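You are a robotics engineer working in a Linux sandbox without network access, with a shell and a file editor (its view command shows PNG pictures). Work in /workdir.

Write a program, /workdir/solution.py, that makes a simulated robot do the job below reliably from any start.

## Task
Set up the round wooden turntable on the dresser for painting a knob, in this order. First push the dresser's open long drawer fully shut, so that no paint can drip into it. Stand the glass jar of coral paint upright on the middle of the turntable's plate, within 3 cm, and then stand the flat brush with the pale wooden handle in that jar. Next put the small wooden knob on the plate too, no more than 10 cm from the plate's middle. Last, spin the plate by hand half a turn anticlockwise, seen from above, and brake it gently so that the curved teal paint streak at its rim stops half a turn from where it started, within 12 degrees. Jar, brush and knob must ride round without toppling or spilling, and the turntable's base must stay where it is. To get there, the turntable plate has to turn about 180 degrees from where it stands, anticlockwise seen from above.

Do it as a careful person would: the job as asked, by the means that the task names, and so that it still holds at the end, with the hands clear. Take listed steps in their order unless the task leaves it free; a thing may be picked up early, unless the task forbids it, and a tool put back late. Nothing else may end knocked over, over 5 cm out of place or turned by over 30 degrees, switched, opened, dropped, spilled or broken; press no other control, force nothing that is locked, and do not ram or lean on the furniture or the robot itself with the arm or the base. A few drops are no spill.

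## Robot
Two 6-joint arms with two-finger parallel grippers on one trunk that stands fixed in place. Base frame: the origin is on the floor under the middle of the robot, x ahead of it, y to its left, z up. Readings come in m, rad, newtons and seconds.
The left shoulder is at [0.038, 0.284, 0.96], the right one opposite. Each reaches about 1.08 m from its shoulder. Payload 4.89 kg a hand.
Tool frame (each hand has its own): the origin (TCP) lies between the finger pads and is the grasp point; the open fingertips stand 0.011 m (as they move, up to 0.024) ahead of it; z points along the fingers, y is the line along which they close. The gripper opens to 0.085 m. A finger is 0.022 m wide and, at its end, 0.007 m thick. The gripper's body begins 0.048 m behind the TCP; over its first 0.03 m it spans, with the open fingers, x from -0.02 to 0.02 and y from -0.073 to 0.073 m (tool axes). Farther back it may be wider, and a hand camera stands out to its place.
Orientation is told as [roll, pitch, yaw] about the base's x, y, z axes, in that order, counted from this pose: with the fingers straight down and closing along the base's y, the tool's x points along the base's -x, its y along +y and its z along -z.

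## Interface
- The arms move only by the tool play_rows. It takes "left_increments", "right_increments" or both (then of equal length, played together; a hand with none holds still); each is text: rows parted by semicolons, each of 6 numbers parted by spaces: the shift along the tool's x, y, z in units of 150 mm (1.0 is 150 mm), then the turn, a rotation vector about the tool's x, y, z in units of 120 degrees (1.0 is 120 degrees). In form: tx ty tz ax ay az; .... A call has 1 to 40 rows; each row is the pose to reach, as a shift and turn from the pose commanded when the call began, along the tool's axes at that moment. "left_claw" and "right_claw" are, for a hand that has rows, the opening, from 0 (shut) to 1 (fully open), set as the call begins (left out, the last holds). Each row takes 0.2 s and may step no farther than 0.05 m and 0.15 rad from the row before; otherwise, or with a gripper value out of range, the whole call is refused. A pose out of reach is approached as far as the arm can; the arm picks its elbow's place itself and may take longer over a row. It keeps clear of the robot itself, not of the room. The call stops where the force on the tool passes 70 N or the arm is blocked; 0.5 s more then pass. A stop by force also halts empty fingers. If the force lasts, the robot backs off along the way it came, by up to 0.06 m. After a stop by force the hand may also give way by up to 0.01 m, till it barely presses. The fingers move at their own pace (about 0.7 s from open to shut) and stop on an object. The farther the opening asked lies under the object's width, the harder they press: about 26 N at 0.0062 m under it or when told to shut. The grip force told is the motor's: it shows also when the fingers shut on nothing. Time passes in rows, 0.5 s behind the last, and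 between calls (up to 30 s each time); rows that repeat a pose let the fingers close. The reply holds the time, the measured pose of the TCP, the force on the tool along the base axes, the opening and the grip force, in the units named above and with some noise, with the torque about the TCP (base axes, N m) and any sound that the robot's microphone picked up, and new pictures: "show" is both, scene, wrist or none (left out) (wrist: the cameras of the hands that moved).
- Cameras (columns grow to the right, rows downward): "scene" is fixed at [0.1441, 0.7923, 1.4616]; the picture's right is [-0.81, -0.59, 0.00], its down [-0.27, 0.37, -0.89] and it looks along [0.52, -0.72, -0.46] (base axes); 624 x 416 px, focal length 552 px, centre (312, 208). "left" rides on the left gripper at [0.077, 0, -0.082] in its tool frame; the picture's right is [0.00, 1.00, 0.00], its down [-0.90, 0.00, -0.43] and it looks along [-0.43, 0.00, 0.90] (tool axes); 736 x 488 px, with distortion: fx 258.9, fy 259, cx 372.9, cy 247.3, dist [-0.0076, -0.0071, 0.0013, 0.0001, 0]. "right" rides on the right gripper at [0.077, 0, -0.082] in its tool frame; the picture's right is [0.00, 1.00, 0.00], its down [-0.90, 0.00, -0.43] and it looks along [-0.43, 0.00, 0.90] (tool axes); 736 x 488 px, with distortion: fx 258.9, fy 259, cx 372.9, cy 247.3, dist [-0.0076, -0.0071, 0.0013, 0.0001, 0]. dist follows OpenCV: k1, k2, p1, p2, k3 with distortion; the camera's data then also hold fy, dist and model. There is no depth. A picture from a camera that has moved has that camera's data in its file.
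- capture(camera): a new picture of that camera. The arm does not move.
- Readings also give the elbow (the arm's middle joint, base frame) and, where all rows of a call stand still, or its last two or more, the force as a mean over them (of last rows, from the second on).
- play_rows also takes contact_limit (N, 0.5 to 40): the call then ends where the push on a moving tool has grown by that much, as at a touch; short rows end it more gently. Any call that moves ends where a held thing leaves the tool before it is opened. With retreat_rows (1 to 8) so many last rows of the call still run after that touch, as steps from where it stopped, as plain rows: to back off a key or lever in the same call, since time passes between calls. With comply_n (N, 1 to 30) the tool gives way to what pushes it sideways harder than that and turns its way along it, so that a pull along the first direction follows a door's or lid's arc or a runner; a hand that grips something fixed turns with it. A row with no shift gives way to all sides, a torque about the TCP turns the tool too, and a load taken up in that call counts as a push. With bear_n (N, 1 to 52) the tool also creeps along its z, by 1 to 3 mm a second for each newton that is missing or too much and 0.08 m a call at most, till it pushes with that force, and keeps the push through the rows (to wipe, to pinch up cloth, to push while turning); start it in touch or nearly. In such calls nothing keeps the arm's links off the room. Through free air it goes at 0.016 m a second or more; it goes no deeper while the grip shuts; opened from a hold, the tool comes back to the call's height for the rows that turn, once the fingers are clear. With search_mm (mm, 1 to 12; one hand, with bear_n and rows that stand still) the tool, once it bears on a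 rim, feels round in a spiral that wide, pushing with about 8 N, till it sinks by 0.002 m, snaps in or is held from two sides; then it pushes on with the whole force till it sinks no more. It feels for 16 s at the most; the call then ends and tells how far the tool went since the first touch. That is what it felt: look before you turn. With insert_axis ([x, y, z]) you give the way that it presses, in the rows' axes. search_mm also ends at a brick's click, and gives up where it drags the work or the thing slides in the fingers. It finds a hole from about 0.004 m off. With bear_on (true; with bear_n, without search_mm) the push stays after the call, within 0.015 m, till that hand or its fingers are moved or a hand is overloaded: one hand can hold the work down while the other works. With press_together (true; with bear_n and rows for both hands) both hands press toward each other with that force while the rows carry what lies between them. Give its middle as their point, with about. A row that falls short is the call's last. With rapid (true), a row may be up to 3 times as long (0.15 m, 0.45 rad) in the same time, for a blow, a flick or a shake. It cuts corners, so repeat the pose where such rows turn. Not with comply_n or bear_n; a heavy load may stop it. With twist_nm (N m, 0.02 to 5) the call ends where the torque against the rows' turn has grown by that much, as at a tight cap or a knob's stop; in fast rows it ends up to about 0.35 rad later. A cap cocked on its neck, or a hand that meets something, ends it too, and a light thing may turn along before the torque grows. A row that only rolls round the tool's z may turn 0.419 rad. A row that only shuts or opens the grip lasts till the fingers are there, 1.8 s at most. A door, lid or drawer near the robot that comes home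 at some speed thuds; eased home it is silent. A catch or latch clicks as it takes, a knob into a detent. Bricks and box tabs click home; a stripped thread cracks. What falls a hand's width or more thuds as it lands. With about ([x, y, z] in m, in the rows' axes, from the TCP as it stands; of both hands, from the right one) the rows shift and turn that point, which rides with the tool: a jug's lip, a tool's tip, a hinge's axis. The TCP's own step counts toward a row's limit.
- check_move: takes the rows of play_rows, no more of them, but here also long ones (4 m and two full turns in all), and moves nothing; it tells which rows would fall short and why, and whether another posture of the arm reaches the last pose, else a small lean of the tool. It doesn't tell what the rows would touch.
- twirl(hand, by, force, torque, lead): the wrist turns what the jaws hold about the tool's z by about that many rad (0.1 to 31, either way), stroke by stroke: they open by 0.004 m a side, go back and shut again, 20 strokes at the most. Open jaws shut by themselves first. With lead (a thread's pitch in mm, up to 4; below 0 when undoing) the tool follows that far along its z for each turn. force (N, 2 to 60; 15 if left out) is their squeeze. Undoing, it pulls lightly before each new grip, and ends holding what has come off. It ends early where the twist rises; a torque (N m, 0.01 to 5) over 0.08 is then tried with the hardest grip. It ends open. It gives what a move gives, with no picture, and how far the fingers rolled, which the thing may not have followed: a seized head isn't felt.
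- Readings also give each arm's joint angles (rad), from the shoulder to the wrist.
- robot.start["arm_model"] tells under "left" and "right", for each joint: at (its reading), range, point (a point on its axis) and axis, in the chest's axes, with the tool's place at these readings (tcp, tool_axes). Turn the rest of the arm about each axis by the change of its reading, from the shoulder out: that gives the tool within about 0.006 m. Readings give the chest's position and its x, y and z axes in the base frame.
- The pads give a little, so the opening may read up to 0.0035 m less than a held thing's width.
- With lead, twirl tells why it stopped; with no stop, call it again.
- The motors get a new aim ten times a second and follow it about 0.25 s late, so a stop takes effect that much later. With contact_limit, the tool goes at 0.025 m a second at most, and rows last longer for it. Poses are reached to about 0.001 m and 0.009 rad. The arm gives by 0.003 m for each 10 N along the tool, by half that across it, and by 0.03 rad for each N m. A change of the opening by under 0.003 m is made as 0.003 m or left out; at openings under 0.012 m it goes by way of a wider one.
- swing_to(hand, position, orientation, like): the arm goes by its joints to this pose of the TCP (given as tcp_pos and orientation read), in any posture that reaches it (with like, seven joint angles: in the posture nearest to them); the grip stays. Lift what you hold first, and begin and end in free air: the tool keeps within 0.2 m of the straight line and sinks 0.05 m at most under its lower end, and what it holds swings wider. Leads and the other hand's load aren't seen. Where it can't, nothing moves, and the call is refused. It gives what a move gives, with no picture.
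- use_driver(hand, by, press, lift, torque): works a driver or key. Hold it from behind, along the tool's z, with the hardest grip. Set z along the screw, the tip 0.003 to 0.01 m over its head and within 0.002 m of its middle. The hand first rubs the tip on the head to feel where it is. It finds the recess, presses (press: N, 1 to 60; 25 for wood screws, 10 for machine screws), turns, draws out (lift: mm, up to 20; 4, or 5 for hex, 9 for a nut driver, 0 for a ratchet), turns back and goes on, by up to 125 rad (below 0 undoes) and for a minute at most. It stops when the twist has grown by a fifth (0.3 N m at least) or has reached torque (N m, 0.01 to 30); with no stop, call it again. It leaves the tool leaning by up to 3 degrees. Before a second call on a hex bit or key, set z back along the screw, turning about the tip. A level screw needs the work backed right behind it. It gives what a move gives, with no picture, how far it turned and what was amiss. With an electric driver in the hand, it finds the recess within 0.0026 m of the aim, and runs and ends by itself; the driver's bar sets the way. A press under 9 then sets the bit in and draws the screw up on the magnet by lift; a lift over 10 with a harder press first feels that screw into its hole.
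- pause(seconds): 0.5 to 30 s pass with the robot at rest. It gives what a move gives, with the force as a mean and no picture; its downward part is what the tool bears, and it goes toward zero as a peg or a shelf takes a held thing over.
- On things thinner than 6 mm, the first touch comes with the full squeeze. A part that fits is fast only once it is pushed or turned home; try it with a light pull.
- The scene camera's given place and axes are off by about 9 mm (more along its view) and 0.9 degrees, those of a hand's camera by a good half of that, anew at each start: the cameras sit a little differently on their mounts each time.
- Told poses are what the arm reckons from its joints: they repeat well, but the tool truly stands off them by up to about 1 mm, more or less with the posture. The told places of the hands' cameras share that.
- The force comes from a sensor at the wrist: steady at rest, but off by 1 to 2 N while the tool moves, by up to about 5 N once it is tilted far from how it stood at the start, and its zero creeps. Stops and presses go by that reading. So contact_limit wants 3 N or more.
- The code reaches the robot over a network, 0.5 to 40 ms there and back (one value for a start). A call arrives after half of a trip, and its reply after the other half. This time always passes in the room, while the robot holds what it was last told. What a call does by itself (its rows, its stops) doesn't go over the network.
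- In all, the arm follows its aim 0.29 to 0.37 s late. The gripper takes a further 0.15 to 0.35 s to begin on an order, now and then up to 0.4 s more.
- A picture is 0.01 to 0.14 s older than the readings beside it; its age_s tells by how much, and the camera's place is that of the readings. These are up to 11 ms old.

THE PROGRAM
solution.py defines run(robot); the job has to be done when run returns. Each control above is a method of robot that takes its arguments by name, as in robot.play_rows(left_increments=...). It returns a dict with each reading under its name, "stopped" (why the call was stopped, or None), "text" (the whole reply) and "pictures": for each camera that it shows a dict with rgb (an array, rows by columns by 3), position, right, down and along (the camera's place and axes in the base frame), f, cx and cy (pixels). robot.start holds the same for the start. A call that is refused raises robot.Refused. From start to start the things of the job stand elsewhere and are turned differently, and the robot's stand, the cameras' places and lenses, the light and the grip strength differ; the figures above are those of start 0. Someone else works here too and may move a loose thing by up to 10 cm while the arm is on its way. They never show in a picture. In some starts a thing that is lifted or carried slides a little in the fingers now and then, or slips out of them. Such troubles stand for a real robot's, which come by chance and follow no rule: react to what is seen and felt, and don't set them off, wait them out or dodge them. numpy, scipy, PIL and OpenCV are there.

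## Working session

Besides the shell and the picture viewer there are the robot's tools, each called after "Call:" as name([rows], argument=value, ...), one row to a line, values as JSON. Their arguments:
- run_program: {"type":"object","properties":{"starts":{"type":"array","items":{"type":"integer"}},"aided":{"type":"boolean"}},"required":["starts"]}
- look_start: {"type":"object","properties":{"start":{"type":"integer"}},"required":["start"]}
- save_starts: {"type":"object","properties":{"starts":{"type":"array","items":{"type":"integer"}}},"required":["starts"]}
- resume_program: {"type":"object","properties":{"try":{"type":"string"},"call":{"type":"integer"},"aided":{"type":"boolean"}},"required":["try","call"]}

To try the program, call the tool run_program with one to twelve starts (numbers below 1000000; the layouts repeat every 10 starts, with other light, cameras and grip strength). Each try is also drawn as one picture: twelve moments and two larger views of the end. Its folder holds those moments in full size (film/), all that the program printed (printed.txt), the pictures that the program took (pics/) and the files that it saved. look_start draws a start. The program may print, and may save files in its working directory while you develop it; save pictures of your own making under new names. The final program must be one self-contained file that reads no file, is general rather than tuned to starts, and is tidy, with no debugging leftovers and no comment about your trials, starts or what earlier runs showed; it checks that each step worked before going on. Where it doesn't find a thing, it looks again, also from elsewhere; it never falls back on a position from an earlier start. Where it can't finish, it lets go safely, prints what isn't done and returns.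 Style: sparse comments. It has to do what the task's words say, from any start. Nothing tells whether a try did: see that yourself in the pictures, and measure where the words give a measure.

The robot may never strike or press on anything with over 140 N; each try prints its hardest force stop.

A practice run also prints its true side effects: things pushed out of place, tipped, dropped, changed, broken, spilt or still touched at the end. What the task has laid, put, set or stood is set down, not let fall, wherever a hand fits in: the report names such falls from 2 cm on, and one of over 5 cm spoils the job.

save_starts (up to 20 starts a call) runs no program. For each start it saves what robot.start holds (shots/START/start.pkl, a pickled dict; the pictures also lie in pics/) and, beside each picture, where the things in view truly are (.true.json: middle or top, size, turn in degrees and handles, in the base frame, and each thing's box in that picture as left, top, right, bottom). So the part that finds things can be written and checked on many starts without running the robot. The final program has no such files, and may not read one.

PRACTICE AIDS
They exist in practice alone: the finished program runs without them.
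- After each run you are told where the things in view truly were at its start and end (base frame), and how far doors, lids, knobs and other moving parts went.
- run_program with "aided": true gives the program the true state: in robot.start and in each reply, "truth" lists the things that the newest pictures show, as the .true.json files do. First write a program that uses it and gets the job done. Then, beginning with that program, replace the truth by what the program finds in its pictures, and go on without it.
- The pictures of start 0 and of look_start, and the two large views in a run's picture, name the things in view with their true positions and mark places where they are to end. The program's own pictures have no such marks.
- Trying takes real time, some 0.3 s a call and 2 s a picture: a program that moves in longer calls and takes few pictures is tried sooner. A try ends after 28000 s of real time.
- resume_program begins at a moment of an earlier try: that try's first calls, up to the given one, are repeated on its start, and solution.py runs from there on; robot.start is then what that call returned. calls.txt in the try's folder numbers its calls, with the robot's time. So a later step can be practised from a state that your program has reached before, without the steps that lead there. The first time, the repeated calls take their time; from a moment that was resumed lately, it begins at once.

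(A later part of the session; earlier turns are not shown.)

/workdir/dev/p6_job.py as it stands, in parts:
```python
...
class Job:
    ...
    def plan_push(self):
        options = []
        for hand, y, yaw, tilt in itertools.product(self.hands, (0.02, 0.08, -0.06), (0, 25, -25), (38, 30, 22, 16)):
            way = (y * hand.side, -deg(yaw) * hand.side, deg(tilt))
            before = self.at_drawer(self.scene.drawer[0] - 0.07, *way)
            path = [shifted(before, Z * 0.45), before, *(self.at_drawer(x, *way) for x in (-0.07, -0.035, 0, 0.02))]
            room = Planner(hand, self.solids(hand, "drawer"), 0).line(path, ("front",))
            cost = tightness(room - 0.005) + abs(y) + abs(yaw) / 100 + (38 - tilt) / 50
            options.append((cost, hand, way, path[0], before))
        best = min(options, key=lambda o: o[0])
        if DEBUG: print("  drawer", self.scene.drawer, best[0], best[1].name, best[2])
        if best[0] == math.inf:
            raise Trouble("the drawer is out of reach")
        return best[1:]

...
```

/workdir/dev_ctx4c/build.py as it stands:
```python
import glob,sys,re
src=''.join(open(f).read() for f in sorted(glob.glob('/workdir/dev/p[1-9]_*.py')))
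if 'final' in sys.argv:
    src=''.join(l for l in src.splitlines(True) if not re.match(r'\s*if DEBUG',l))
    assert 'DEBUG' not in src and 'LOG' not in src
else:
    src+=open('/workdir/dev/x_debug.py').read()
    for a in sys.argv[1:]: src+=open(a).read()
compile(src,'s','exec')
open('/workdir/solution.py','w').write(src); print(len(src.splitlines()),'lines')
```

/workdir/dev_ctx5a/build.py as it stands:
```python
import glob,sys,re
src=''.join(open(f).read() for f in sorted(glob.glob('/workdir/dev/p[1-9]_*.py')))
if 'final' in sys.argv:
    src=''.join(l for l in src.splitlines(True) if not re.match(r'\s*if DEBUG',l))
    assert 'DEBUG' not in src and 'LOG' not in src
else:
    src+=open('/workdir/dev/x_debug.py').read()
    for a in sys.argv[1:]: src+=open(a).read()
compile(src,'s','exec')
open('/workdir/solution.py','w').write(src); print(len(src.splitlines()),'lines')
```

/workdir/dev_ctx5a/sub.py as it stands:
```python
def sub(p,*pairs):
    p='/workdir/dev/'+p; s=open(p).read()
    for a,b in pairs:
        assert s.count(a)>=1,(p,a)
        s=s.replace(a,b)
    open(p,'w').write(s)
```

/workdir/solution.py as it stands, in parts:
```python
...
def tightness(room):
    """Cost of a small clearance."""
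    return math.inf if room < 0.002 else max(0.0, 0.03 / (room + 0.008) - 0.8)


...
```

```bash
cd /workdir/dev && python3 - <<'E'
from sub import sub
sub('p6_job.py',("""            cost = tightness(room - 0.005) + abs(y) + abs(yaw) / 100 + (38 - tilt) / 50
""","""            cost = tightness(room - 0.005) + abs(y) + abs(yaw) / 100 + (38 - tilt) / 50 + 0.2 * (min(y, yaw) < 0)
"""))
E
python3 build.py final && cd .. && grep -c DEBUG solution.py; awk 'length>120' solution.py | wc -l; cp -r dev dev_ctx6a; sed -n 1,420p solution.py
```

```text
1831 lines
0
0
import collections
import contextlib
import functools
import itertools
import math

import cv2
import numpy as np
from scipy import ndimage
from scipy.optimize import least_squares
from scipy.spatial import cKDTree
from scipy.spatial.distance import cdist
from scipy.spatial.transform import Rotation

HANDS = ("left", "right")
X, Y, Z = np.eye(3)
FINGERS_DOWN = np.diag([-1.0, 1.0, -1.0])
deg = math.radians


class Trouble(Exception):
    """A step that could not be done."""


# ---------------------------------------------------------------- geometry

def unit(v):
    v = np.asarray(v, float)
    return v / np.linalg.norm(v)


def wrap(a):
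    return (a + math.pi) % (2 * math.pi) - math.pi


def heading(a):
    return np.array([math.cos(a), math.sin(a), 0.0])


def bearing(v):
    return math.atan2(v[1], v[0])


def cross(a, b):
    return np.array([a[1] * b[2] - a[2] * b[1], a[2] * b[0] - a[0] * b[2], a[0] * b[1] - a[1] * b[0]])


def turn(axis, angle):
    return cv2.Rodrigues(np.asarray(axis, float) * angle)[0]


def rotvec(R):
    return Rotation.from_matrix(R).as_rotvec()


def pose(R=np.eye(3), p=(0, 0, 0)):
    T = np.eye(4)
    T[:3, :3], T[:3, 3] = R, p
    return T


def inverse(T):
    return pose(T[:3, :3].T, -T[:3, :3].T @ T[:3, 3])


def apply(T, points):
    return np.asarray(points) @ T[:3, :3].T + T[:3, 3]


def shifted(T, by):
    return pose(T[:3, :3], T[:3, 3] + by)


def tool(p, yaw=0.0, tilt=0.0, roll=0.0):
    """Tool pose whose fingers lean by tilt from straight down toward the heading yaw."""
    return pose(turn(Z, yaw) @ turn(Y, -tilt) @ FINGERS_DOWN @ turn(Z, roll), p)


def gap(A, B):
    return np.linalg.norm(B[:3, 3] - A[:3, 3]), np.linalg.norm(rotvec(A[:3, :3].T @ B[:3, :3]))


def blend(A, B, s):
    R = A[:3, :3] @ turn(rotvec(A[:3, :3].T @ B[:3, :3]), s)
    return pose(R, A[:3, 3] + s * (B[:3, 3] - A[:3, 3]))


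def resample(path, step, step_turn, ease=False, count=None):
    """Poses along a polyline of poses, without its first one."""
    spans = [max(d / step, a / step_turn, 1e-9) for d, a in (gap(A, B) for A, B in zip(path, path[1:]))]
    marks = np.concatenate([[0], np.cumsum(spans)])
    count = count or max(1, math.ceil(marks[-1] * (1.5 if ease else 1)))
    s = np.arange(1, count + 1) / count
    if ease:
        s = s * s * (3 - 2 * s)
    out = []
    for at in s * marks[-1]:
        i = min(np.searchsorted(marks, at, "right") - 1, len(spans) - 1)
        out.append(blend(path[i], path[i + 1], (at - marks[i]) / spans[i]))
    return out


def angle_about(axis, a, b):
    return math.atan2(axis @ cross(a, b), a @ b - (axis @ a) * (axis @ b))


# ---------------------------------------------------------------- arm model

class Arm:
    """Kinematics of a six-joint arm whose second to fourth axes are parallel."""

    REAL = [0, 1, 3, 4, 5, 6]

    def __init__(self, model, chest):
        self.rest = np.array(model["at"])[self.REAL]
        self.low, self.high = np.array(model["range"])[self.REAL].T
        self.point = apply(chest, np.array(model["point"])[self.REAL])
        self.axis = np.array([unit(chest[:3, :3] @ model["axis"][i]) for i in self.REAL])
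        axes = Rotation.from_matrix(np.array(model["tool_axes"]).T).as_matrix()
        self.tcp = chest @ pose(axes, model["tcp"])
        self.base = self.point[0]
        z = self.tcp[:3, 2]
        self.hand_length = (self.tcp[:3, 3] - self.point[4]) @ z
        self.wrist = self.tcp[:3, 3] - self.hand_length * z

    def frames(self, q):
        """Displacement of each link from the model's posture."""
        out, T = [], np.eye(4)
        for a, p, d in zip(self.axis, self.point, q - self.rest):
            R = turn(a, d)
            T = T @ pose(R, p - R @ p)
            out.append(T)
        return out

    def forward(self, q):
        return self.frames(q)[-1] @ self.tcp

    def solve(self, T, like):
        """Joint angles for pose T in the posture of like, or None."""
        a, p, n = self.axis, self.point, self.axis[1]
        wrist = T[:3, 3] - self.hand_length * T[:3, 2] - self.base
        side = (self.wrist - self.base) @ n
        if math.hypot(*wrist[:2]) < abs(side) + 0.05:
            return None
        d = np.zeros(6)
        ahead = cross(n, Z)
        d[0] = a[0][2] * wrap(bearing(wrist) - math.asin(side / math.hypot(*wrist[:2])) - bearing(ahead))
        undo = turn(a[0], -d[0])
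        R, wrist = undo @ T[:3, :3], undo @ wrist + self.base
        across = cross(n, R[:, 2])
        if np.linalg.norm(across) < 0.02:
            return None
        across = unit(across) * np.sign(cross(n, self.tcp[:3, 2]) @ a[4]) * np.sign(like[4] * self.rest[4])
        total = angle_about(n, a[4], across)
        R = turn(n, -total) @ R
        d[4] = angle_about(a[4], self.tcp[:3, 2], R[:, 2])
        d[5] = angle_about(a[5], self.tcp[:3, 0], turn(a[4], -d[4]) @ R[:, 0])
        flat = lambda v: v - (v @ n) * n
        upper, fore = flat(p[2] - p[1]), flat(p[3] - p[2])
        goal = flat(wrist - turn(n, total) @ (self.wrist - p[3]) - p[1])
        c = (goal @ goal - upper @ upper - fore @ fore) / (2 * math.sqrt((upper @ upper) * (fore @ fore)))
        if abs(c) > 1:
            return None
        bent = angle_about(n, upper, fore)
        d[2] = math.copysign(math.acos(c), bent) - bent
        d[1] = angle_about(n, upper + turn(n, d[2]) @ fore, goal)
        d[3] = (total - d[1] - d[2]) * np.sign(a[3] @ n)
        d[2] *= np.sign(a[2] @ n)
        middle = (self.low + self.high) / 2
        q = middle + wrap(self.rest + d - middle)
        return q if np.all(q > self.low + 0.05) and np.all(q < self.high - 0.05) else None


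# ---------------------------------------------------------------- cameras

CAMERA = pose(np.array([[0, 1, 0], [-0.9028, 0, -0.43], [-0.43, 0, 0.9028]]).T, (0.077, 0, -0.081))


def tip_ahead(opening):
    return 0.024 - 0.013 * (max(opening, 0) / 0.085) ** 2.7


class Grid:
    """A raster on a level plane: rows run along x, columns along y."""

    def __init__(self, middle, half, cell):
        half = np.broadcast_to(half, 2)
        self.cell = cell
        self.corner = np.asarray(middle[:2], float) - half
        self.shape = tuple(np.round(2 * half / cell).astype(int) + 1)
        self.xy = self.place(np.moveaxis(np.indices(self.shape), 0, -1))

    def place(self, index):
        return self.corner + np.asarray(index) * self.cell

    def points(self, z):
        return np.dstack([self.xy, np.full(self.shape, z)])

    def distance(self, p):
        return np.linalg.norm(self.xy - np.asarray(p)[:2], axis=-1)


class View:
    """A hand camera's picture. mounts holds each camera's correction to its told place."""

    def __init__(self, hand, picture, mounts, opening=0.085):
        self.hand, self.mounts, self.opening = hand, mounts, opening
        self.rgb = np.asarray(picture["rgb"], np.float32)
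        axes = np.array([picture["right"], picture["down"], picture["along"]]).T
        self.told = pose(Rotation.from_matrix(axes).as_matrix(), picture["position"])
        self.f = np.array([picture["f"], picture.get("fy", picture["f"])])
        self.centre = np.array([picture["cx"], picture["cy"]])
        self.dist = np.array(picture.get("dist", np.zeros(5)), float)
        self.classes = None

    @property
    def place(self):
        return self.told @ self.mounts[self.hand]

    @property
    def eye(self):
        return self.place[:3, 3]

    def clear(self):
        """Mask of the pixels that don't show the camera's own gripper."""
        near = np.zeros(self.rgb.shape[:2], np.uint8)
        y = self.opening / 2
        boxes = [(0.014, s * (y - 0.003), s * (y + 0.018), -0.03, tip_ahead(self.opening) + 0.004) for s in (-1, 1)]
        boxes += [(0.022, s * min(y, 0.01), s * (y + 0.045), -0.075, -0.018) for s in (-1, 1)]
        boxes += [(0.04, -0.04, 0.04, -0.085, -0.064)]
        for x, y0, y1, z0, z1 in boxes:
            corners = list(itertools.product((-x, x), (y0, y1), (z0, z1)))
            cv2.fillConvexPoly(near, self.hull(apply(inverse(CAMERA @ self.mounts[self.hand]), corners)), 1)
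        warm, yellow, light = colours(blur(self.rgb, 1))
        drab = (warm + yellow < 0.25) | (light < 3.9)
        return cv2.dilate(near & drab, np.ones((5, 5))) == 0

    def hull(self, own):
        """Rough outline in pixels of points given in the camera's own axes."""
        uv = own[:, :2] / np.maximum(own[:, 2:], 0.003) * self.f + self.centre
        return cv2.convexHull(np.round(np.clip(uv, -20000, 20000)).astype(np.int32))

    def project(self, points):
        c = apply(inverse(self.place), points)
        depth = np.maximum(c[..., 2], 1e-6)
        x, y = np.clip(c[..., 0] / depth, -2, 2), np.clip(c[..., 1] / depth, -2, 2)
        k1, k2, p1, p2, k3 = self.dist
        r = x * x + y * y
        u = x * k + 2 * p1 * x * y + p2 * (r + 2 * x * x)
        v = y * k + 2 * p2 * x * y + p1 * (r + 2 * y * y)
        uv = np.stack([u, v], -1) * self.f + self.centre
        return np.where(((depth > 0.01) & (r < 3.9))[..., None], uv, -1000.0)

    def directions(self, uv):
        """Lines of sight in the camera's own axes."""
        K = np.array([[self.f[0], 0, self.centre[0]], [0, self.f[1], self.centre[1]], [0, 0, 1]])
        n = cv2.undistortPoints(np.asarray(uv, float).reshape(-1, 1, 2), K, self.dist)[:, 0]
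        return np.column_stack([n, np.ones(len(n))])

    def sample(self, points, image=None):
        """Picture values at an array of points, and which of the points are in sight."""
        points = np.asarray(points)
        uv = self.project(points).astype(np.float32)
        uv = uv if points.ndim == 3 else uv.reshape(1, -1, 2)
        image = self.rgb if image is None else image
        values = cv2.remap(image, uv, None, cv2.INTER_LINEAR, borderMode=cv2.BORDER_REPLICATE)
        seen = cv2.remap(self.clear.astype(np.uint8), uv, None, cv2.INTER_NEAREST) > 0
        return values.reshape(points.shape[:-1] + image.shape[2:]), seen.reshape(points.shape[:-1])


def blur(image, sigma):
    return cv2.GaussianBlur(np.asarray(image, np.float32), (0, 0), sigma)


def colours(rgb):
    """Log ratios red/green and green/blue, and log brightness."""
    r, g, b = np.moveaxis(np.log(rgb + 6.0), -1, 0)
    return r - g, g - b, (r + g) / 2


def yellowness(rgb):
    warm, yellow, _ = colours(rgb)
    return (yellow > 0.75) & (warm > -0.05) & (warm < 0.6)


def peak(score):
    """Sub-cell place of the highest score, or None if it lies on the border."""
    i, j = np.unravel_index(np.argmax(score), score.shape)
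    if not (0 < i < score.shape[0] - 1 and 0 < j < score.shape[1] - 1):
        return None
    s = score[i - 1:i + 2, j - 1:j + 2].astype(float)
    slope = np.array([s[2, 1] - s[0, 1], s[1, 2] - s[1, 0]]) / 2
    mixed = (s[2, 2] + s[0, 0] - s[0, 2] - s[2, 0]) / 4
    curve = -np.array([[s[2, 1] + s[0, 1] - 2 * s[1, 1], mixed], [mixed, s[1, 2] + s[1, 0] - 2 * s[1, 1]]])
    if np.linalg.eigvalsh(curve)[0] < 1e-3:
        return None
    return np.array([i, j]) + np.clip(np.linalg.solve(curve, slope), -1, 1), curve


def rough_height(views):
    """Height at which the pictures of the yellow top agree best."""
    grid = Grid((0.85, 0), (0.45, 0.75), 0.006)
    soft = [blur(v.rgb, 1.5) for v in views]
    costs = {}
    for z in np.arange(0.70, 1.03, 0.01):
        maps = []
        for v, image in zip(views, soft):
            rgb, seen = v.sample(grid.points(z), image)
            maps.append(np.where(seen, yellowness(rgb), np.nan))
        count, votes = np.isfinite(maps).sum(0), np.nansum(maps, 0)
        costs[z] = (votes * (count - votes)).sum() / max((votes * (count - 1)).sum(), 1)
    return min(costs, key=costs.get)


def match_grain(views, z, cell, reach):
    """Patches of the top's grain found in two pictures: (view, view, pixel, pixel, weight)."""
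    grid, half = Grid((0.85, 0), (0.45, 0.75), cell), 14
    points, maps = grid.points(z), []
    for v in views:
        rgb, seen = v.sample(points)
        away = points - v.eye
        coarse = (away * away).sum(-1) / (v.f[0] * np.maximum(-away[..., 2], 0.01))
        wood = blur(yellowness(blur(rgb, 1.5)) & seen & (coarse < 0.004), half / 2) > 0.95
        light = colours(rgb)[2]
        maps.append((blur(light, 0.0012 / cell) - blur(light, 0.008 / cell), wood))
    found, far = [], half + reach
    for (a, (A, wood_a)), (b, (B, wood_b)) in itertools.combinations(enumerate(maps), 2):
        shared = (wood_a & wood_b)[far:-far:half, far:-far:half]
        spots = np.argwhere(shared) * half + far
        here, there, weights = [], [], []
        for i, j in spots[::max(1, len(spots) // 50)]:
            score = cv2.matchTemplate(B[i - far:i + far + 1, j - far:j + far + 1],
                                      A[i - half:i + half + 1, j - half:j + half + 1], cv2.TM_CCOEFF_NORMED)
            best = peak(score) if score.max() > 0.7 else None
            if best is not None:
                here.append([*grid.place((i, j)), z])
                there.append([*grid.place(best[0] - reach + (i, j)), z])
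                weights.append(np.linalg.cholesky(best[1] / np.trace(best[1])).T)
        if len(here) >= 4:
            va, vb = views[a], views[b]
            found.append((a, b, va.directions(va.project(here)), vb.directions(vb.project(there)), np.array(weights)))
    return found


def calibrate(views, mounts):
    """Fit both cameras' mounts and the top's height to the grain seen from several poses."""
    x = np.zeros(13)
    x[12] = rough_height(views)
    nudge = lambda v: pose(turn(v[3:6], 1.0), v[:3])

    def residuals(x, matches, scale):
        fix = dict(zip(HANDS, (nudge(x[:6]), nudge(x[6:12]))))
        places = [v.told @ fix[v.hand] for v in views]

        def spot(k, rays):
            rays = rays @ places[k][:3, :3].T
            return places[k][:2, 3] + rays[:, :2] * ((x[12] - places[k][2, 3]) / rays[:, 2:])

        out = [np.einsum("nij,nj->ni", w, spot(a, ra) - spot(b, rb)).ravel() / scale for a, b, ra, rb, w in matches]
        return np.concatenate(out + [x[:12] / 0.02])

    for cell, reach, scale in ((0.003, 11, 0.002), (0.002, 5, 0.0007), (0.0014, 4, 0.0004)):
        matches = match_grain(views, x[12], cell, reach)
        if sum(len(m[2]) for m in matches) < 100:
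            return None
        fit = least_squares(residuals, x, args=(matches, scale), loss="cauchy", x_scale=0.005)
        x = fit.x
        mounts.update(zip(HANDS, (nudge(x[:6]), nudge(x[6:12]))))
    for v in views:
        del v.clear
    return x[12] + 0.0008 if np.median(abs(fit.fun)) < 1.5 else None


# ---------------------------------------------------------------- finding things

PLATE_RADIUS, PLATE_RISE, PLATE_THICK = 0.150, 0.036, 0.016
JAR_RADIUS, JAR_HEIGHT, JAR_FLOOR = 0.042, 0.085, 0.007
KNOB_TIPPED = deg(72)
BRUSH_HALF, BRUSH_THICK = 0.107, 0.016


def round_shape(*levels, count=24):
    return np.array([r * heading(a) + [0, 0, z] for r, z in levels
                     for a in np.arange(count) * 2 * math.pi / count])


def flat_shape(*stations):
    """Stations along x, each with its half width and half thickness."""
    return np.array([(x, w * c, t * s) for x, w, t in stations
                     for c, s in ((1, .3), (.7, 1), (-.7, 1), (-1, .3), (-1, -.3), (-.7, -1), (.7, -1), (1, -.3))])


# Convex parts with their colours. Jar and knob have their origin at the foot, the brush in its
# middle with x toward the bristles.
PLATE = [(round_shape((PLATE_RADIUS, -PLATE_THICK), (PLATE_RADIUS - 0.001, 0), count=60), "tan")]
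JAR = [(round_shape((0.0355, 0), (0.040, 0.007), (0.0405, JAR_HEIGHT - 0.001), count=36), "coral")]
KNOB = [(round_shape((0.007, 0.012), (0.0168, 0.0205), (0.0168, 0.022), (0.0143, 0.0272), (0.006, 0.0297)), "tan"),
        (round_shape((0.010, 0), (0.010, 0.002), (0.0065, 0.007), count=16), "tan")]
BRUSH = [(flat_shape((-0.107, .004, .003), (-0.097, .010, .005), (-0.055, .013, .007), (-0.008, .0105, .006)), "tan"),
         (flat_shape((-0.007, .0105, .006), (0.019, .017, .007)), "tan"),
         (flat_shape((0.021, .018, .007), (0.061, .018, .007)), "drab"),
         (flat_shape((0.063, .018, .006), (0.105, .0205, .005)), "drab")]
SHAPES = {"jar": JAR, "knob": KNOB, "brush": BRUSH}
POINTS = {name: np.vstack([points for points, _ in shape]) for name, shape in SHAPES.items()}
# The knob stands, stands on its head or lies on its side: yaw and tilt of its axis.
KNOB_ATTITUDES = [(0, 0), (0, math.pi), *((deg(a), KNOB_TIPPED) for a in range(0, 360, 30))]


def resting(name, R, spot):
    """Pose with rotation R in which a thing rests with its middle over the spot."""
    points = POINTS[name]
    middle = R[:, 2] * (points[:, 2].min() + points[:, 2].max()) / 2
    return pose(R, spot - (*middle[:2], (points @ R[2]).min()))


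def spot_under(name, T):
    points = POINTS[name]
    middle = apply(T, Z * (points[:, 2].min() + points[:, 2].max()) / 2)
```

Call:
run_program(starts=[130,131,132,133,134,135,136,137,138,139,146,148], aided=false)

```text
start 130: the program ran to its end; ended at 224 s after 127 calls; force stops 0; side effects: none; picture: runs/017_start130/film.png
truly, at the start (base frame, m): middle dresser drawer middle [0.688, 0.0, 0.544], slid to 0.1 (shut 0.0, open 0.3); mixing jar middle [1.026, 0.295, 0.948], turned 147.0 degrees; turntable top [0.71, 0.0, 0.941], turned -90.0 degrees; flat brush middle [0.97, -0.151, 0.913], turned -37.0 degrees; wooden knob middle [0.769, 0.457, 0.92], turned -159.0 degrees; turntable plate middle [0.71, 0.0, 0.933], turned to -0.0 degrees (shut 0.0, open 360.0)
truly, at the end (base frame, m): middle dresser drawer middle [0.788, 0.0, 0.544], slid to -0.0 (shut 0.0, open 0.3); mixing jar middle [0.71, -0.003, 0.984], turned -65.0 degrees; turntable top [0.71, 0.0, 0.941], turned 91.0 degrees; flat brush middle [0.676, -0.016, 1.035], turned 22.0 degrees; wooden knob middle [0.772, -0.043, 0.956], turned -15.0 degrees; turntable plate middle [0.71, 0.0, 0.933], turned to 181.4 degrees (shut 0.0, open 360.0)
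truly, parts that move: middle dresser drawer slides from 0 (shut) to 300 (open) mm: 100 at the start, -0 to 100 on the way, -0 at the end; turntable plate turns from 0 (shut) to 360 (open) degrees: -0 at the start, -0 to 181.5 on the way, 181.4 at the end; right top drawer pull turns from 0 (shut) to 100 (open) degrees: 0 at the start, 0 to 0 on the way, 0 at the end; left top drawer pull turns from 0 (shut) to 100 (open) degrees: 0 at the start, 0 to 0 on the way, 0 at the end; right top dresser drawer slides from 0 (shut) to 300 (open) mm: 0 at the start, 0 to 0 on the way, 0 at the end; left top dresser drawer slides from 0 (shut) to 300 (open) mm: 0 at the start, 0 to 0 on the way, 0 at the end; left middle drawer pull turns from 0 (shut) to 100 (open) degrees: 0 at the start, 0 to 0 on the way, 0 at the end; right middle drawer pull turns from 0 (shut) to 100 (open) degrees: 0 at the start, 0 to 0 on the way, 0 at the end
Done: look over the dresser
Done: shut the drawer
Done: stand the jar on the plate
Done: stand the brush in the jar
Done: put the knob on the plate
Done: spin the plate half a turn
Done: see that jar, brush and knob still stand

start 131: the program ran to its end; ended at 262 s after 139 calls; force stops 0; side effects: none; picture: runs/017_start131/film.png
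truly, at the start (base frame, m): middle dresser drawer middle [0.688, -0.05, 0.544], slid to 0.1 (shut 0.0, open 0.3); mixing jar middle [0.947, 0.307, 0.948], turned 175.0 degrees; turntable top [0.71, -0.05, 0.941], turned -90.0 degrees; flat brush middle [0.902, -0.049, 0.913], turned -71.0 degrees; wooden knob middle [0.887, 0.108, 0.92], turned -32.0 degrees; turntable plate middle [0.71, -0.05, 0.933], turned to -0.0 degrees (shut 0.0, open 360.0)
truly, at the end (base frame, m): middle dresser drawer middle [0.788, -0.05, 0.544], slid to -0.0 (shut 0.0, open 0.3); mixing jar middle [0.711, -0.049, 0.984], turned -37.0 degrees; turntable top [0.71, -0.05, 0.941], turned 89.0 degrees; flat brush middle [0.675, -0.042, 1.034], turned -12.0 degrees; wooden knob middle [0.773, -0.098, 0.956], turned 131.0 degrees; turntable plate middle [0.71, -0.05, 0.933], turned to 178.7 degrees (shut 0.0, open 360.0)
truly, parts that move: middle dresser drawer slides from 0 (shut) to 300 (open) mm: 100 at the start, -0 to 100 on the way, -0 at the end; turntable plate turns from 0 (shut) to 360 (open) degrees: -0 at the start, -0 to 178.8 on the way, 178.7 at the end; left top drawer pull turns from 0 (shut) to 100 (open) degrees: 0 at the start, 0 to 0 on the way, 0 at the end; right top drawer pull turns from 0 (shut) to 100 (open) degrees: 0 at the start, 0 to 0 on the way, 0 at the end; left top dresser drawer slides from 0 (shut) to 300 (open) mm: 0 at the start, 0 to 0 on the way, 0 at the end; right top dresser drawer slides from 0 (shut) to 300 (open) mm: 0 at the start, 0 to 0 on the way, 0 at the end; right middle drawer pull turns from 0 (shut) to 100 (open) degrees: 0 at the start, 0 to 0 on the way, 0 at the end
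Done: look over the dresser
Done: shut the drawer
Done: stand the jar on the plate
Done: stand the brush in the jar
Done: put the knob on the plate
Done: spin the plate half a turn
Done: see that jar, brush and knob still stand

start 132: the program ran to its end; ended at 229 s after 125 calls; force stops 0; side effects: none; picture: runs/017_start132/film.png
truly, at the start (base frame, m): middle dresser drawer middle [0.738, 0.0, 0.544], slid to 0.1 (shut 0.0, open 0.3); mixing jar middle [0.871, 0.457, 0.948], turned -95.0 degrees; turntable top [0.76, 0.0, 0.941], turned -90.0 degrees; flat brush middle [0.87, -0.179, 0.913], turned -16.0 degrees; wooden knob middle [0.684, 0.327, 0.92], turned -23.0 degrees; turntable plate middle [0.76, 0.0, 0.933], turned to -0.0 degrees (shut 0.0, open 360.0)
truly, at the end (base frame, m): middle dresser drawer middle [0.838, 0.0, 0.544], slid to -0.0 (shut 0.0, open 0.3); mixing jar middle [0.759, 0.001, 0.984], turned 50.0 degrees; turntable top [0.76, 0.0, 0.941], turned 91.0 degrees; flat brush middle [0.729, -0.02, 1.035], turned 36.0 degrees; wooden knob middle [0.827, -0.039, 0.956], turned 134.0 degrees; turntable plate middle [0.76, 0.0, 0.933], turned to 180.7 degrees (shut 0.0, open 360.0)
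truly, parts that move: middle dresser drawer slides from 0 (shut) to 300 (open) mm: 100 at the start, -0 to 100 on the way, -0 at the end; turntable plate turns from 0 (shut) to 360 (open) degrees: -0 at the start, -0 to 180.8 on the way, 180.7 at the end; left top drawer pull turns from 0 (shut) to 100 (open) degrees: 0 at the start, 0 to 0 on the way, 0 at the end; right top drawer pull turns from 0 (shut) to 100 (open) degrees: 0 at the start, 0 to 0 on the way, 0 at the end; left top dresser drawer slides from 0 (shut) to 300 (open) mm: 0 at the start, 0 to 0 on the way, 0 at the end; right top dresser drawer slides from 0 (shut) to 300 (open) mm: 0 at the start, 0 to 0 on the way, 0 at the end; left middle drawer pull turns from 0 (shut) to 100 (open) degrees: 0 at the start, 0 to 0.1 on the way, 0.1 at the end; right middle drawer pull turns from 0 (shut) to 100 (open) degrees: 0 at the start, 0 to 0.1 on the way, 0.1 at the end
Done: look over the dresser
Done: shut the drawer
Done: stand the jar on the plate
Done: stand the brush in the jar
Done: put the knob on the plate
Done: spin the plate half a turn
Done: see that jar, brush and knob still stand

start 133: the program ran to its end; ended at 219 s after 125 calls; force stops 0; side effects: none; picture: runs/017_start133/film.png
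truly, at the start (base frame, m): middle dresser drawer middle [0.738, 0.0, 0.544], slid to 0.1 (shut 0.0, open 0.3); mixing jar middle [0.833, 0.479, 0.948], turned 74.0 degrees; turntable top [0.76, 0.0, 0.941], turned -90.0 degrees; flat brush middle [0.812, -0.23, 0.913], turned 0.0 degrees; wooden knob middle [0.755, 0.226, 0.92], turned 65.0 degrees; turntable plate middle [0.76, 0.0, 0.933], turned to -0.0 degrees (shut 0.0, open 360.0)
truly, at the end (base frame, m): middle dresser drawer middle [0.838, 0.0, 0.544], slid to -0.0 (shut 0.0, open 0.3); mixing jar middle [0.758, -0.001, 0.984], turned -142.0 degrees; turntable top [0.76, 0.0, 0.941], turned 89.0 degrees; flat brush middle [0.728, -0.023, 1.034], turned 36.0 degrees; wooden knob middle [0.828, -0.043, 0.956], turned -131.0 degrees; turntable plate middle [0.76, 0.0, 0.933], turned to 179.3 degrees (shut 0.0, open 360.0)
truly, parts that move: middle dresser drawer slides from 0 (shut) to 300 (open) mm: 100 at the start, -0 to 100 on the way, -0 at the end; turntable plate turns from 0 (shut) to 360 (open) degrees: -0 at the start, -0 to 179.3 on the way, 179.3 at the end; right top drawer pull turns from 0 (shut) to 100 (open) degrees: 0 at the start, 0 to 0 on the way, 0 at the end; left top drawer pull turns from 0 (shut) to 100 (open) degrees: 0 at the start, 0 to 0 on the way, 0 at the end; left top dresser drawer slides from 0 (shut) to 300 (open) mm: 0 at the start, 0 to 0 on the way, 0 at the end; right top dresser drawer slides from 0 (shut) to 300 (open) mm: 0 at the start, 0 to 0 on the way, 0 at the end; left middle drawer pull turns from 0 (shut) to 100 (open) degrees: 0 at the start, 0 to 0 on the way, 0 at the end; right middle drawer pull turns from 0 (shut) to 100 (open) degrees: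 0 at the start, 0 to 0 on the way, 0 at the end
Done: look over the dresser
Done: shut the drawer
Done: stand the jar on the plate
Done: stand the brush in the jar
Done: put the knob on the plate
Done: spin the plate half a turn
Done: see that jar, brush and knob still stand

start 134: the program ran to its end; ended at 230 s after 126 calls; force stops 0; side effects: none; picture: runs/017_start134/film.png
truly, at the start (base frame, m): middle dresser drawer middle [0.688, 0.05, 0.544], slid to 0.1 (shut 0.0, open 0.3); mixing jar middle [0.674, 0.35, 0.948], turned 131.0 degrees; turntable top [0.71, 0.05, 0.941], turned -90.0 degrees; flat brush middle [0.713, -0.146, 0.913], turned 0.0 degrees; wooden knob middle [0.745, 0.509, 0.92], turned -63.0 degrees; turntable plate middle [0.71, 0.05, 0.933], turned to -0.0 degrees (shut 0.0, open 360.0)
truly, at the end (base frame, m): middle dresser drawer middle [0.788, 0.05, 0.544], slid to -0.0 (shut 0.0, open 0.3); mixing jar middle [0.71, 0.049, 0.984], turned -75.0 degrees; turntable top [0.71, 0.05, 0.941], turned 90.0 degrees; flat brush middle [0.68, 0.069, 1.035], turned -37.0 degrees; wooden knob middle [0.778, 0.011, 0.956], turned 80.0 degrees; turntable plate middle [0.71, 0.05, 0.933], turned to 180.2 degrees (shut 0.0, open 360.0)
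truly, parts that move: middle dresser drawer slides from 0 (shut) to 300 (open) mm: 100 at the start, -0 to 100 on the way, -0 at the end; turntable plate turns from 0 (shut) to 360 (open) degrees: -0 at the start, -0.2 to 180.6 on the way, 180.2 at the end; right top drawer pull turns from 0 (shut) to 100 (open) degrees: 0 at the start, 0 to 0 on the way, 0 at the end; left top drawer pull turns from 0 (shut) to 100 (open) degrees: 0 at the start, 0 to 0 on the way, 0 at the end; right top dresser drawer slides from 0 (shut) to 300 (open) mm: 0 at the start, 0 to 0 on the way, 0 at the end; left top dresser drawer slides from 0 (shut) to 300 (open) mm: 0 at the start, 0 to 0 on the way, 0 at the end; right middle drawer pull turns from 0 (shut) to 100 (open) degrees: 0 at the start, 0 to 0 on the way, 0 at the end; bottom dresser drawer slides from 0 (shut) to 300 (open) mm: 0 at the start, 0 to 0 on the way, 0 at the end
Done: look over the dresser
Done: shut the drawer
Done: stand the jar on the plate
Done: stand the brush in the jar
Done: put the knob on the plate
Done: spin the plate half a turn
Done: see that jar, brush and knob still stand

start 135: the program ran to its end; ended at 300 s after 156 calls; force stops 0; side effects: none; picture: runs/017_start135/film.png
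truly, at the start (base frame, m): middle dresser drawer middle [0.738, 0.0, 0.544], slid to 0.1 (shut 0.0, open 0.3); mixing jar middle [1.046, 0.356, 0.948], turned 51.0 degrees; turntable top [0.76, 0.0, 0.941], turned -90.0 degrees; flat brush middle [0.998, -0.147, 0.913], turned 163.0 degrees; wooden knob middle [0.764, 0.272, 0.92], turned 82.0 degrees; turntable plate middle [0.76, 0.0, 0.933], turned to -0.0 degrees (shut 0.0, open 360.0)
truly, at the end (base frame, m): middle dresser drawer middle [0.838, 0.0, 0.544], slid to -0.0 (shut 0.0, open 0.3); mixing jar middle [0.759, -0.002, 0.984], turned -155.0 degrees; turntable top [0.76, 0.0, 0.941], turned 92.0 degrees; flat brush middle [0.723, -0.008, 1.034], turned 8.0 degrees; wooden knob middle [0.827, -0.039, 0.956], turned -115.0 degrees; turntable plate middle [0.76, 0.0, 0.933], turned to 181.7 degrees (shut 0.0, open 360.0)
truly, parts that move: middle dresser drawer slides from 0 (shut) to 300 (open) mm: 100 at the start, -0 to 100 on the way, -0 at the end; turntable plate turns from 0 (shut) to 360 (open) degrees: -0 at the start, -0.2 to 181.7 on the way, 181.7 at the end; right top drawer pull turns from 0 (shut) to 100 (open) degrees: 0 at the start, 0 to 0 on the way, 0 at the end; left top drawer pull turns from 0 (shut) to 100 (open) degrees: 0 at the start, 0 to 0 on the way, 0 at the end; right top dresser drawer slides from 0 (shut) to 300 (open) mm: 0 at the start, 0 to 0 on the way, 0 at the end; left top dresser drawer slides from 0 (shut) to 300 (open) mm: 0 at the start, 0 to 0 on the way, 0 at the end; left middle drawer pull turns from 0 (shut) to 100 (open) degrees: 0 at the start, 0 to 0 on the way, 0 at the end; right middle drawer pull turns from 0 (shut) to 100 (open) degrees: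 0 at the start, 0 to 0 on the way, 0 at the end
Done: look over the dresser
Done: shut the drawer
Done: stand the jar on the plate
Trying again: the brush slipped out of the fingers.
Done: stand the brush in the jar
Done: put the knob on the plate
Done: spin the plate half a turn
Done: see that jar, brush and knob still stand

start 136: the program ran to its end; ended at 252 s after 141 calls; force stops 0; side effects: none; picture: runs/017_start136/film.png
truly, at the start (base frame, m): middle dresser drawer middle [0.638, 0.0, 0.544], slid to 0.1 (shut 0.0, open 0.3); mixing jar middle [0.803, 0.405, 0.948], turned 0.0 degrees; turntable top [0.66, 0.0, 0.941], turned -90.0 degrees; flat brush middle [0.836, -0.059, 0.913], turned -99.0 degrees; wooden knob middle [0.783, 0.316, 0.92], turned 74.0 degrees; turntable plate middle [0.66, 0.0, 0.933], turned to -0.0 degrees (shut 0.0, open 360.0)
truly, at the end (base frame, m): middle dresser drawer middle [0.738, 0.0, 0.544], slid to -0.0 (shut 0.0, open 0.3); mixing jar middle [0.659, 0.0, 0.984], turned 145.0 degrees; turntable top [0.66, 0.0, 0.941], turned 90.0 degrees; flat brush middle [0.631, -0.024, 1.034], turned 41.0 degrees; wooden knob middle [0.723, -0.046, 0.956], turned -133.0 degrees; turntable plate middle [0.66, 0.0, 0.933], turned to 179.8 degrees (shut 0.0, open 360.0)
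truly, parts that move: middle dresser drawer slides from 0 (shut) to 300 (open) mm: 100 at the start, -0 to 100 on the way, -0 at the end; turntable plate turns from 0 (shut) to 360 (open) degrees: -0 at the start, -0 to 179.8 on the way, 179.8 at the end; left top drawer pull turns from 0 (shut) to 100 (open) degrees: 0 at the start, 0 to 0 on the way, 0 at the end; right top drawer pull turns from 0 (shut) to 100 (open) degrees: 0 at the start, 0 to 0 on the way, 0 at the end; left top dresser drawer slides from 0 (shut) to 300 (open) mm: 0 at the start, 0 to 0 on the way, 0 at the end; right top dresser drawer slides from 0 (shut) to 300 (open) mm: 0 at the start, 0 to 0 on the way, 0 at the end; left middle drawer pull turns from 0 (shut) to 100 (open) degrees: 0 at the start, 0 to 0 on the way, 0 at the end; right middle drawer pull turns from 0 (shut) to 100 (open) degrees: 0 at the start, 0 to 0 on the way, 0 at the end
Done: look over the dresser
Done: shut the drawer
Done: stand the jar on the plate
Done: stand the brush in the jar
Done: put the knob on the plate
Done: spin the plate half a turn
Done: see that jar, brush and knob still stand

start 137: the program ran to its end; ended at 235 s after 129 calls; force stops 0; side effects: none; picture: runs/017_start137/film.png
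truly, at the start (base frame, m): middle dresser drawer middle [0.638, 0.0, 0.544], slid to 0.1 (shut 0.0, open 0.3); mixing jar middle [0.973, 0.345, 0.948], turned 10.0 degrees; turntable top [0.66, 0.0, 0.941], turned -90.0 degrees; flat brush middle [0.825, -0.138, 0.913], turned 94.0 degrees; wooden knob middle [0.895, 0.436, 0.92], turned -37.0 degrees; turntable plate middle [0.66, 0.0, 0.933], turned to -0.0 degrees (shut 0.0, open 360.0)
truly, at the end (base frame, m): middle dresser drawer middle [0.738, 0.0, 0.544], slid to -0.0 (shut 0.0, open 0.3); mixing jar middle [0.659, 0.001, 0.984], turned -174.0 degrees; turntable top [0.66, 0.0, 0.941], turned 91.0 degrees; flat brush middle [0.623, -0.006, 1.034], turned 11.0 degrees; wooden knob middle [0.724, -0.043, 0.956], turned 108.0 degrees; turntable plate middle [0.66, 0.0, 0.933], turned to 180.6 degrees (shut 0.0, open 360.0)
truly, parts that move: middle dresser drawer slides from 0 (shut) to 300 (open) mm: 100 at the start, -0 to 100 on the way, -0 at the end; turntable plate turns from 0 (shut) to 360 (open) degrees: -0 at the start, -1 to 180.8 on the way, 180.6 at the end; right top drawer pull turns from 0 (shut) to 100 (open) degrees: 0 at the start, 0 to 0 on the way, 0 at the end; left top drawer pull turns from 0 (shut) to 100 (open) degrees: 0 at the start, 0 to 0 on the way, 0 at the end; right top dresser drawer slides from 0 (shut) to 300 (open) mm: 0 at the start, 0 to 0 on the way, 0 at the end; left top dresser drawer slides from 0 (shut) to 300 (open) mm: 0 at the start, 0 to 0 on the way, 0 at the end; left middle drawer pull turns from 0 (shut) to 100 (open) degrees: 0 at the start, 0 to 0 on the way, 0 at the end; right middle drawer pull turns from 0 (shut) to 100 (open) degrees: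 0 at the start, 0 to 0 on the way, 0 at the end
Done: look over the dresser
Done: shut the drawer
Done: stand the jar on the plate
Done: stand the brush in the jar
Done: put the knob on the plate
Done: spin the plate half a turn
Done: see that jar, brush and knob still stand

start 138: the program ran to its end; ended at 225 s after 125 calls; force stops 0; side effects: none; picture: runs/017_start138/film.png
truly, at the start (base frame, m): middle dresser drawer middle [0.638, 0.0, 0.544], slid to 0.1 (shut 0.0, open 0.3); mixing jar middle [0.705, 0.398, 0.948], turned 122.0 degrees; turntable top [0.66, 0.0, 0.941], turned -90.0 degrees; flat brush middle [0.721, -0.185, 0.913], turned 174.0 degrees; wooden knob middle [0.61, 0.43, 0.92], turned 19.0 degrees; turntable plate middle [0.66, 0.0, 0.933], turned to -0.0 degrees (shut 0.0, open 360.0)
truly, at the end (base frame, m): middle dresser drawer middle [0.738, 0.0, 0.544], slid to -0.0 (shut 0.0, open 0.3); mixing jar middle [0.659, 0.0, 0.984], turned -90.0 degrees; turntable top [0.66, 0.0, 0.941], turned 90.0 degrees; flat brush middle [0.623, -0.007, 1.034], turned 12.0 degrees; wooden knob middle [0.725, -0.046, 0.956], turned 163.0 degrees; turntable plate middle [0.66, 0.0, 0.933], turned to 180.3 degrees (shut 0.0, open 360.0)
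truly, parts that move: middle dresser drawer slides from 0 (shut) to 300 (open) mm: 100 at the start, -0 to 100 on the way, -0 at the end; turntable plate turns from 0 (shut) to 360 (open) degrees: -0 at the start, -0.1 to 180.6 on the way, 180.3 at the end; right top drawer pull turns from 0 (shut) to 100 (open) degrees: 0 at the start, 0 to 0 on the way, 0 at the end; left top drawer pull turns from 0 (shut) to 100 (open) degrees: 0 at the start, 0 to 0 on the way, 0 at the end; right top dresser drawer slides from 0 (shut) to 300 (open) mm: 0 at the start, 0 to 0 on the way, 0 at the end; left top dresser drawer slides from 0 (shut) to 300 (open) mm: 0 at the start, 0 to 0 on the way, 0 at the end; right middle drawer pull turns from 0 (shut) to 100 (open) degrees: 0 at the start, 0 to 0 on the way, 0 at the end; left middle drawer pull turns from 0 (shut) to 100 (open) degrees: 0 at the start, 0 to 0 on the way, 0 at the end
Done: look over the dresser
Done: shut the drawer
Done: stand the jar on the plate
Done: stand the brush in the jar
Done: put the knob on the plate
Done: spin the plate half a turn
Done: see that jar, brush and knob still stand

start 139: the program ran to its end; ended at 223 s after 124 calls; force stops 0; side effects: none; picture: runs/017_start139/film.png
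truly, at the start (base frame, m): middle dresser drawer middle [0.688, 0.0, 0.544], slid to 0.1 (shut 0.0, open 0.3); mixing jar middle [0.805, 0.236, 0.948], turned -132.0 degrees; turntable top [0.71, 0.0, 0.941], turned -90.0 degrees; flat brush middle [0.768, -0.227, 0.913], turned -9.0 degrees; wooden knob middle [0.643, 0.463, 0.92], turned 59.0 degrees; turntable plate middle [0.71, 0.0, 0.933], turned to -0.0 degrees (shut 0.0, open 360.0)
truly, at the end (base frame, m): middle dresser drawer middle [0.788, 0.0, 0.544], slid to -0.0 (shut 0.0, open 0.3); mixing jar middle [0.711, -0.001, 0.984], turned 28.0 degrees; turntable top [0.71, 0.0, 0.941], turned 90.0 degrees; flat brush middle [0.683, 0.022, 1.034], turned -41.0 degrees; wooden knob middle [0.777, -0.047, 0.956], turned -158.0 degrees; turntable plate middle [0.71, 0.0, 0.933], turned to 179.8 degrees (shut 0.0, open 360.0)
truly, parts that move: middle dresser drawer slides from 0 (shut) to 300 (open) mm: 100 at the start, -0 to 100 on the way, -0 at the end; turntable plate turns from 0 (shut) to 360 (open) degrees: -0 at the start, -0 to 179.8 on the way, 179.8 at the end; right top drawer pull turns from 0 (shut) to 100 (open) degrees: 0 at the start, 0 to 0 on the way, 0 at the end; left top drawer pull turns from 0 (shut) to 100 (open) degrees: 0 at the start, 0 to 0 on the way, 0 at the end; right top dresser drawer slides from 0 (shut) to 300 (open) mm: 0 at the start, 0 to 0 on the way, 0 at the end; left top dresser drawer slides from 0 (shut) to 300 (open) mm: 0 at the start, 0 to 0 on the way, 0 at the end; right middle drawer pull turns from 0 (shut) to 100 (open) degrees: 0 at the start, 0 to 0 on the way, 0 at the end; left middle drawer pull turns from 0 (shut) to 100 (open) degrees: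 0 at the start, 0 to 0 on the way, 0 at the end
Done: look over the dresser
Done: shut the drawer
Done: stand the jar on the plate
Done: stand the brush in the jar
Done: put the knob on the plate
Done: spin the plate half a turn
Done: see that jar, brush and knob still stand

start 146: the program ran to its end; ended at 257 s after 140 calls; force stops 0; side effects: none; picture: runs/017_start146/film.png
truly, at the start (base frame, m): middle dresser drawer middle [0.638, 0.0, 0.544], slid to 0.1 (shut 0.0, open 0.3); mixing jar middle [0.803, 0.405, 0.948], turned 0.0 degrees; turntable top [0.66, 0.0, 0.941], turned -90.0 degrees; flat brush middle [0.836, -0.059, 0.913], turned -99.0 degrees; wooden knob middle [0.783, 0.316, 0.92], turned 74.0 degrees; turntable plate middle [0.66, 0.0, 0.933], turned to -0.0 degrees (shut 0.0, open 360.0)
truly, at the end (base frame, m): middle dresser drawer middle [0.738, 0.0, 0.544], slid to -0.0 (shut 0.0, open 0.3); mixing jar middle [0.659, 0.001, 0.984], turned 144.0 degrees; turntable top [0.66, 0.0, 0.941], turned 90.0 degrees; flat brush middle [0.631, -0.023, 1.034], turned 40.0 degrees; wooden knob middle [0.723, -0.047, 0.956], turned -134.0 degrees; turntable plate middle [0.66, 0.0, 0.933], turned to 180.2 degrees (shut 0.0, open 360.0)
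truly, parts that move: middle dresser drawer slides from 0 (shut) to 300 (open) mm: 100 at the start, -0 to 100 on the way, -0 at the end; turntable plate turns from 0 (shut) to 360 (open) degrees: -0 at the start, -0 to 180.3 on the way, 180.2 at the end; right top drawer pull turns from 0 (shut) to 100 (open) degrees: 0 at the start, 0 to 0 on the way, 0 at the end; left top drawer pull turns from 0 (shut) to 100 (open) degrees: 0 at the start, 0 to 0 on the way, 0 at the end; right top dresser drawer slides from 0 (shut) to 300 (open) mm: 0 at the start, 0 to 0 on the way, 0 at the end; left top dresser drawer slides from 0 (shut) to 300 (open) mm: 0 at the start, 0 to 0 on the way, 0 at the end; left middle drawer pull turns from 0 (shut) to 100 (open) degrees: 0 at the start, 0 to 0 on the way, 0 at the end; right middle drawer pull turns from 0 (shut) to 100 (open) degrees: 0 at the start, 0 to 0 on the way, 0 at the end
Done: look over the dresser
Done: shut the drawer
Done: stand the jar on the plate
Done: stand the brush in the jar
Done: put the knob on the plate
Done: spin the plate half a turn
Done: see that jar, brush and knob still stand

start 148: the program ran to its end; ended at 214 s after 124 calls; force stops 0; side effects: none; picture: runs/017_start148/film.png
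truly, at the start (base frame, m): middle dresser drawer middle [0.638, 0.0, 0.544], slid to 0.1 (shut 0.0, open 0.3); mixing jar middle [0.705, 0.398, 0.948], turned 122.0 degrees; turntable top [0.66, 0.0, 0.941], turned -90.0 degrees; flat brush middle [0.721, -0.185, 0.913], turned 174.0 degrees; wooden knob middle [0.61, 0.43, 0.92], turned 19.0 degrees; turntable plate middle [0.66, 0.0, 0.933], turned to -0.0 degrees (shut 0.0, open 360.0)
truly, at the end (base frame, m): middle dresser drawer middle [0.738, 0.0, 0.544], slid to -0.0 (shut 0.0, open 0.3); mixing jar middle [0.657, 0.001, 0.984], turned -90.0 degrees; turntable top [0.66, 0.0, 0.941], turned 90.0 degrees; flat brush middle [0.621, -0.005, 1.034], turned 9.0 degrees; wooden knob middle [0.724, -0.045, 0.956], turned 164.0 degrees; turntable plate middle [0.66, 0.0, 0.933], turned to 180.1 degrees (shut 0.0, open 360.0)
truly, parts that move: middle dresser drawer slides from 0 (shut) to 300 (open) mm: 100 at the start, -0 to 100 on the way, -0 at the end; turntable plate turns from 0 (shut) to 360 (open) degrees: -0 at the start, -0.5 to 180.1 on the way, 180.1 at the end; right top drawer pull turns from 0 (shut) to 100 (open) degrees: 0 at the start, 0 to 0 on the way, 0 at the end; left top drawer pull turns from 0 (shut) to 100 (open) degrees: 0 at the start, 0 to 0 on the way, 0 at the end; right top dresser drawer slides from 0 (shut) to 300 (open) mm: 0 at the start, 0 to 0 on the way, 0 at the end; left top dresser drawer slides from 0 (shut) to 300 (open) mm: 0 at the start, 0 to 0 on the way, 0 at the end; left middle drawer pull turns from 0 (shut) to 100 (open) degrees: 0 at the start, 0 to 0 on the way, 0 at the end; right middle drawer pull turns from 0 (shut) to 100 (open) degrees: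 0 at the start, 0 to 0 on the way, 0 at the end
Done: look over the dresser
Done: shut the drawer
Done: stand the jar on the plate
Done: stand the brush in the jar
Done: put the knob on the plate
Done: spin the plate half a turn
Done: see that jar, brush and knob still stand
```

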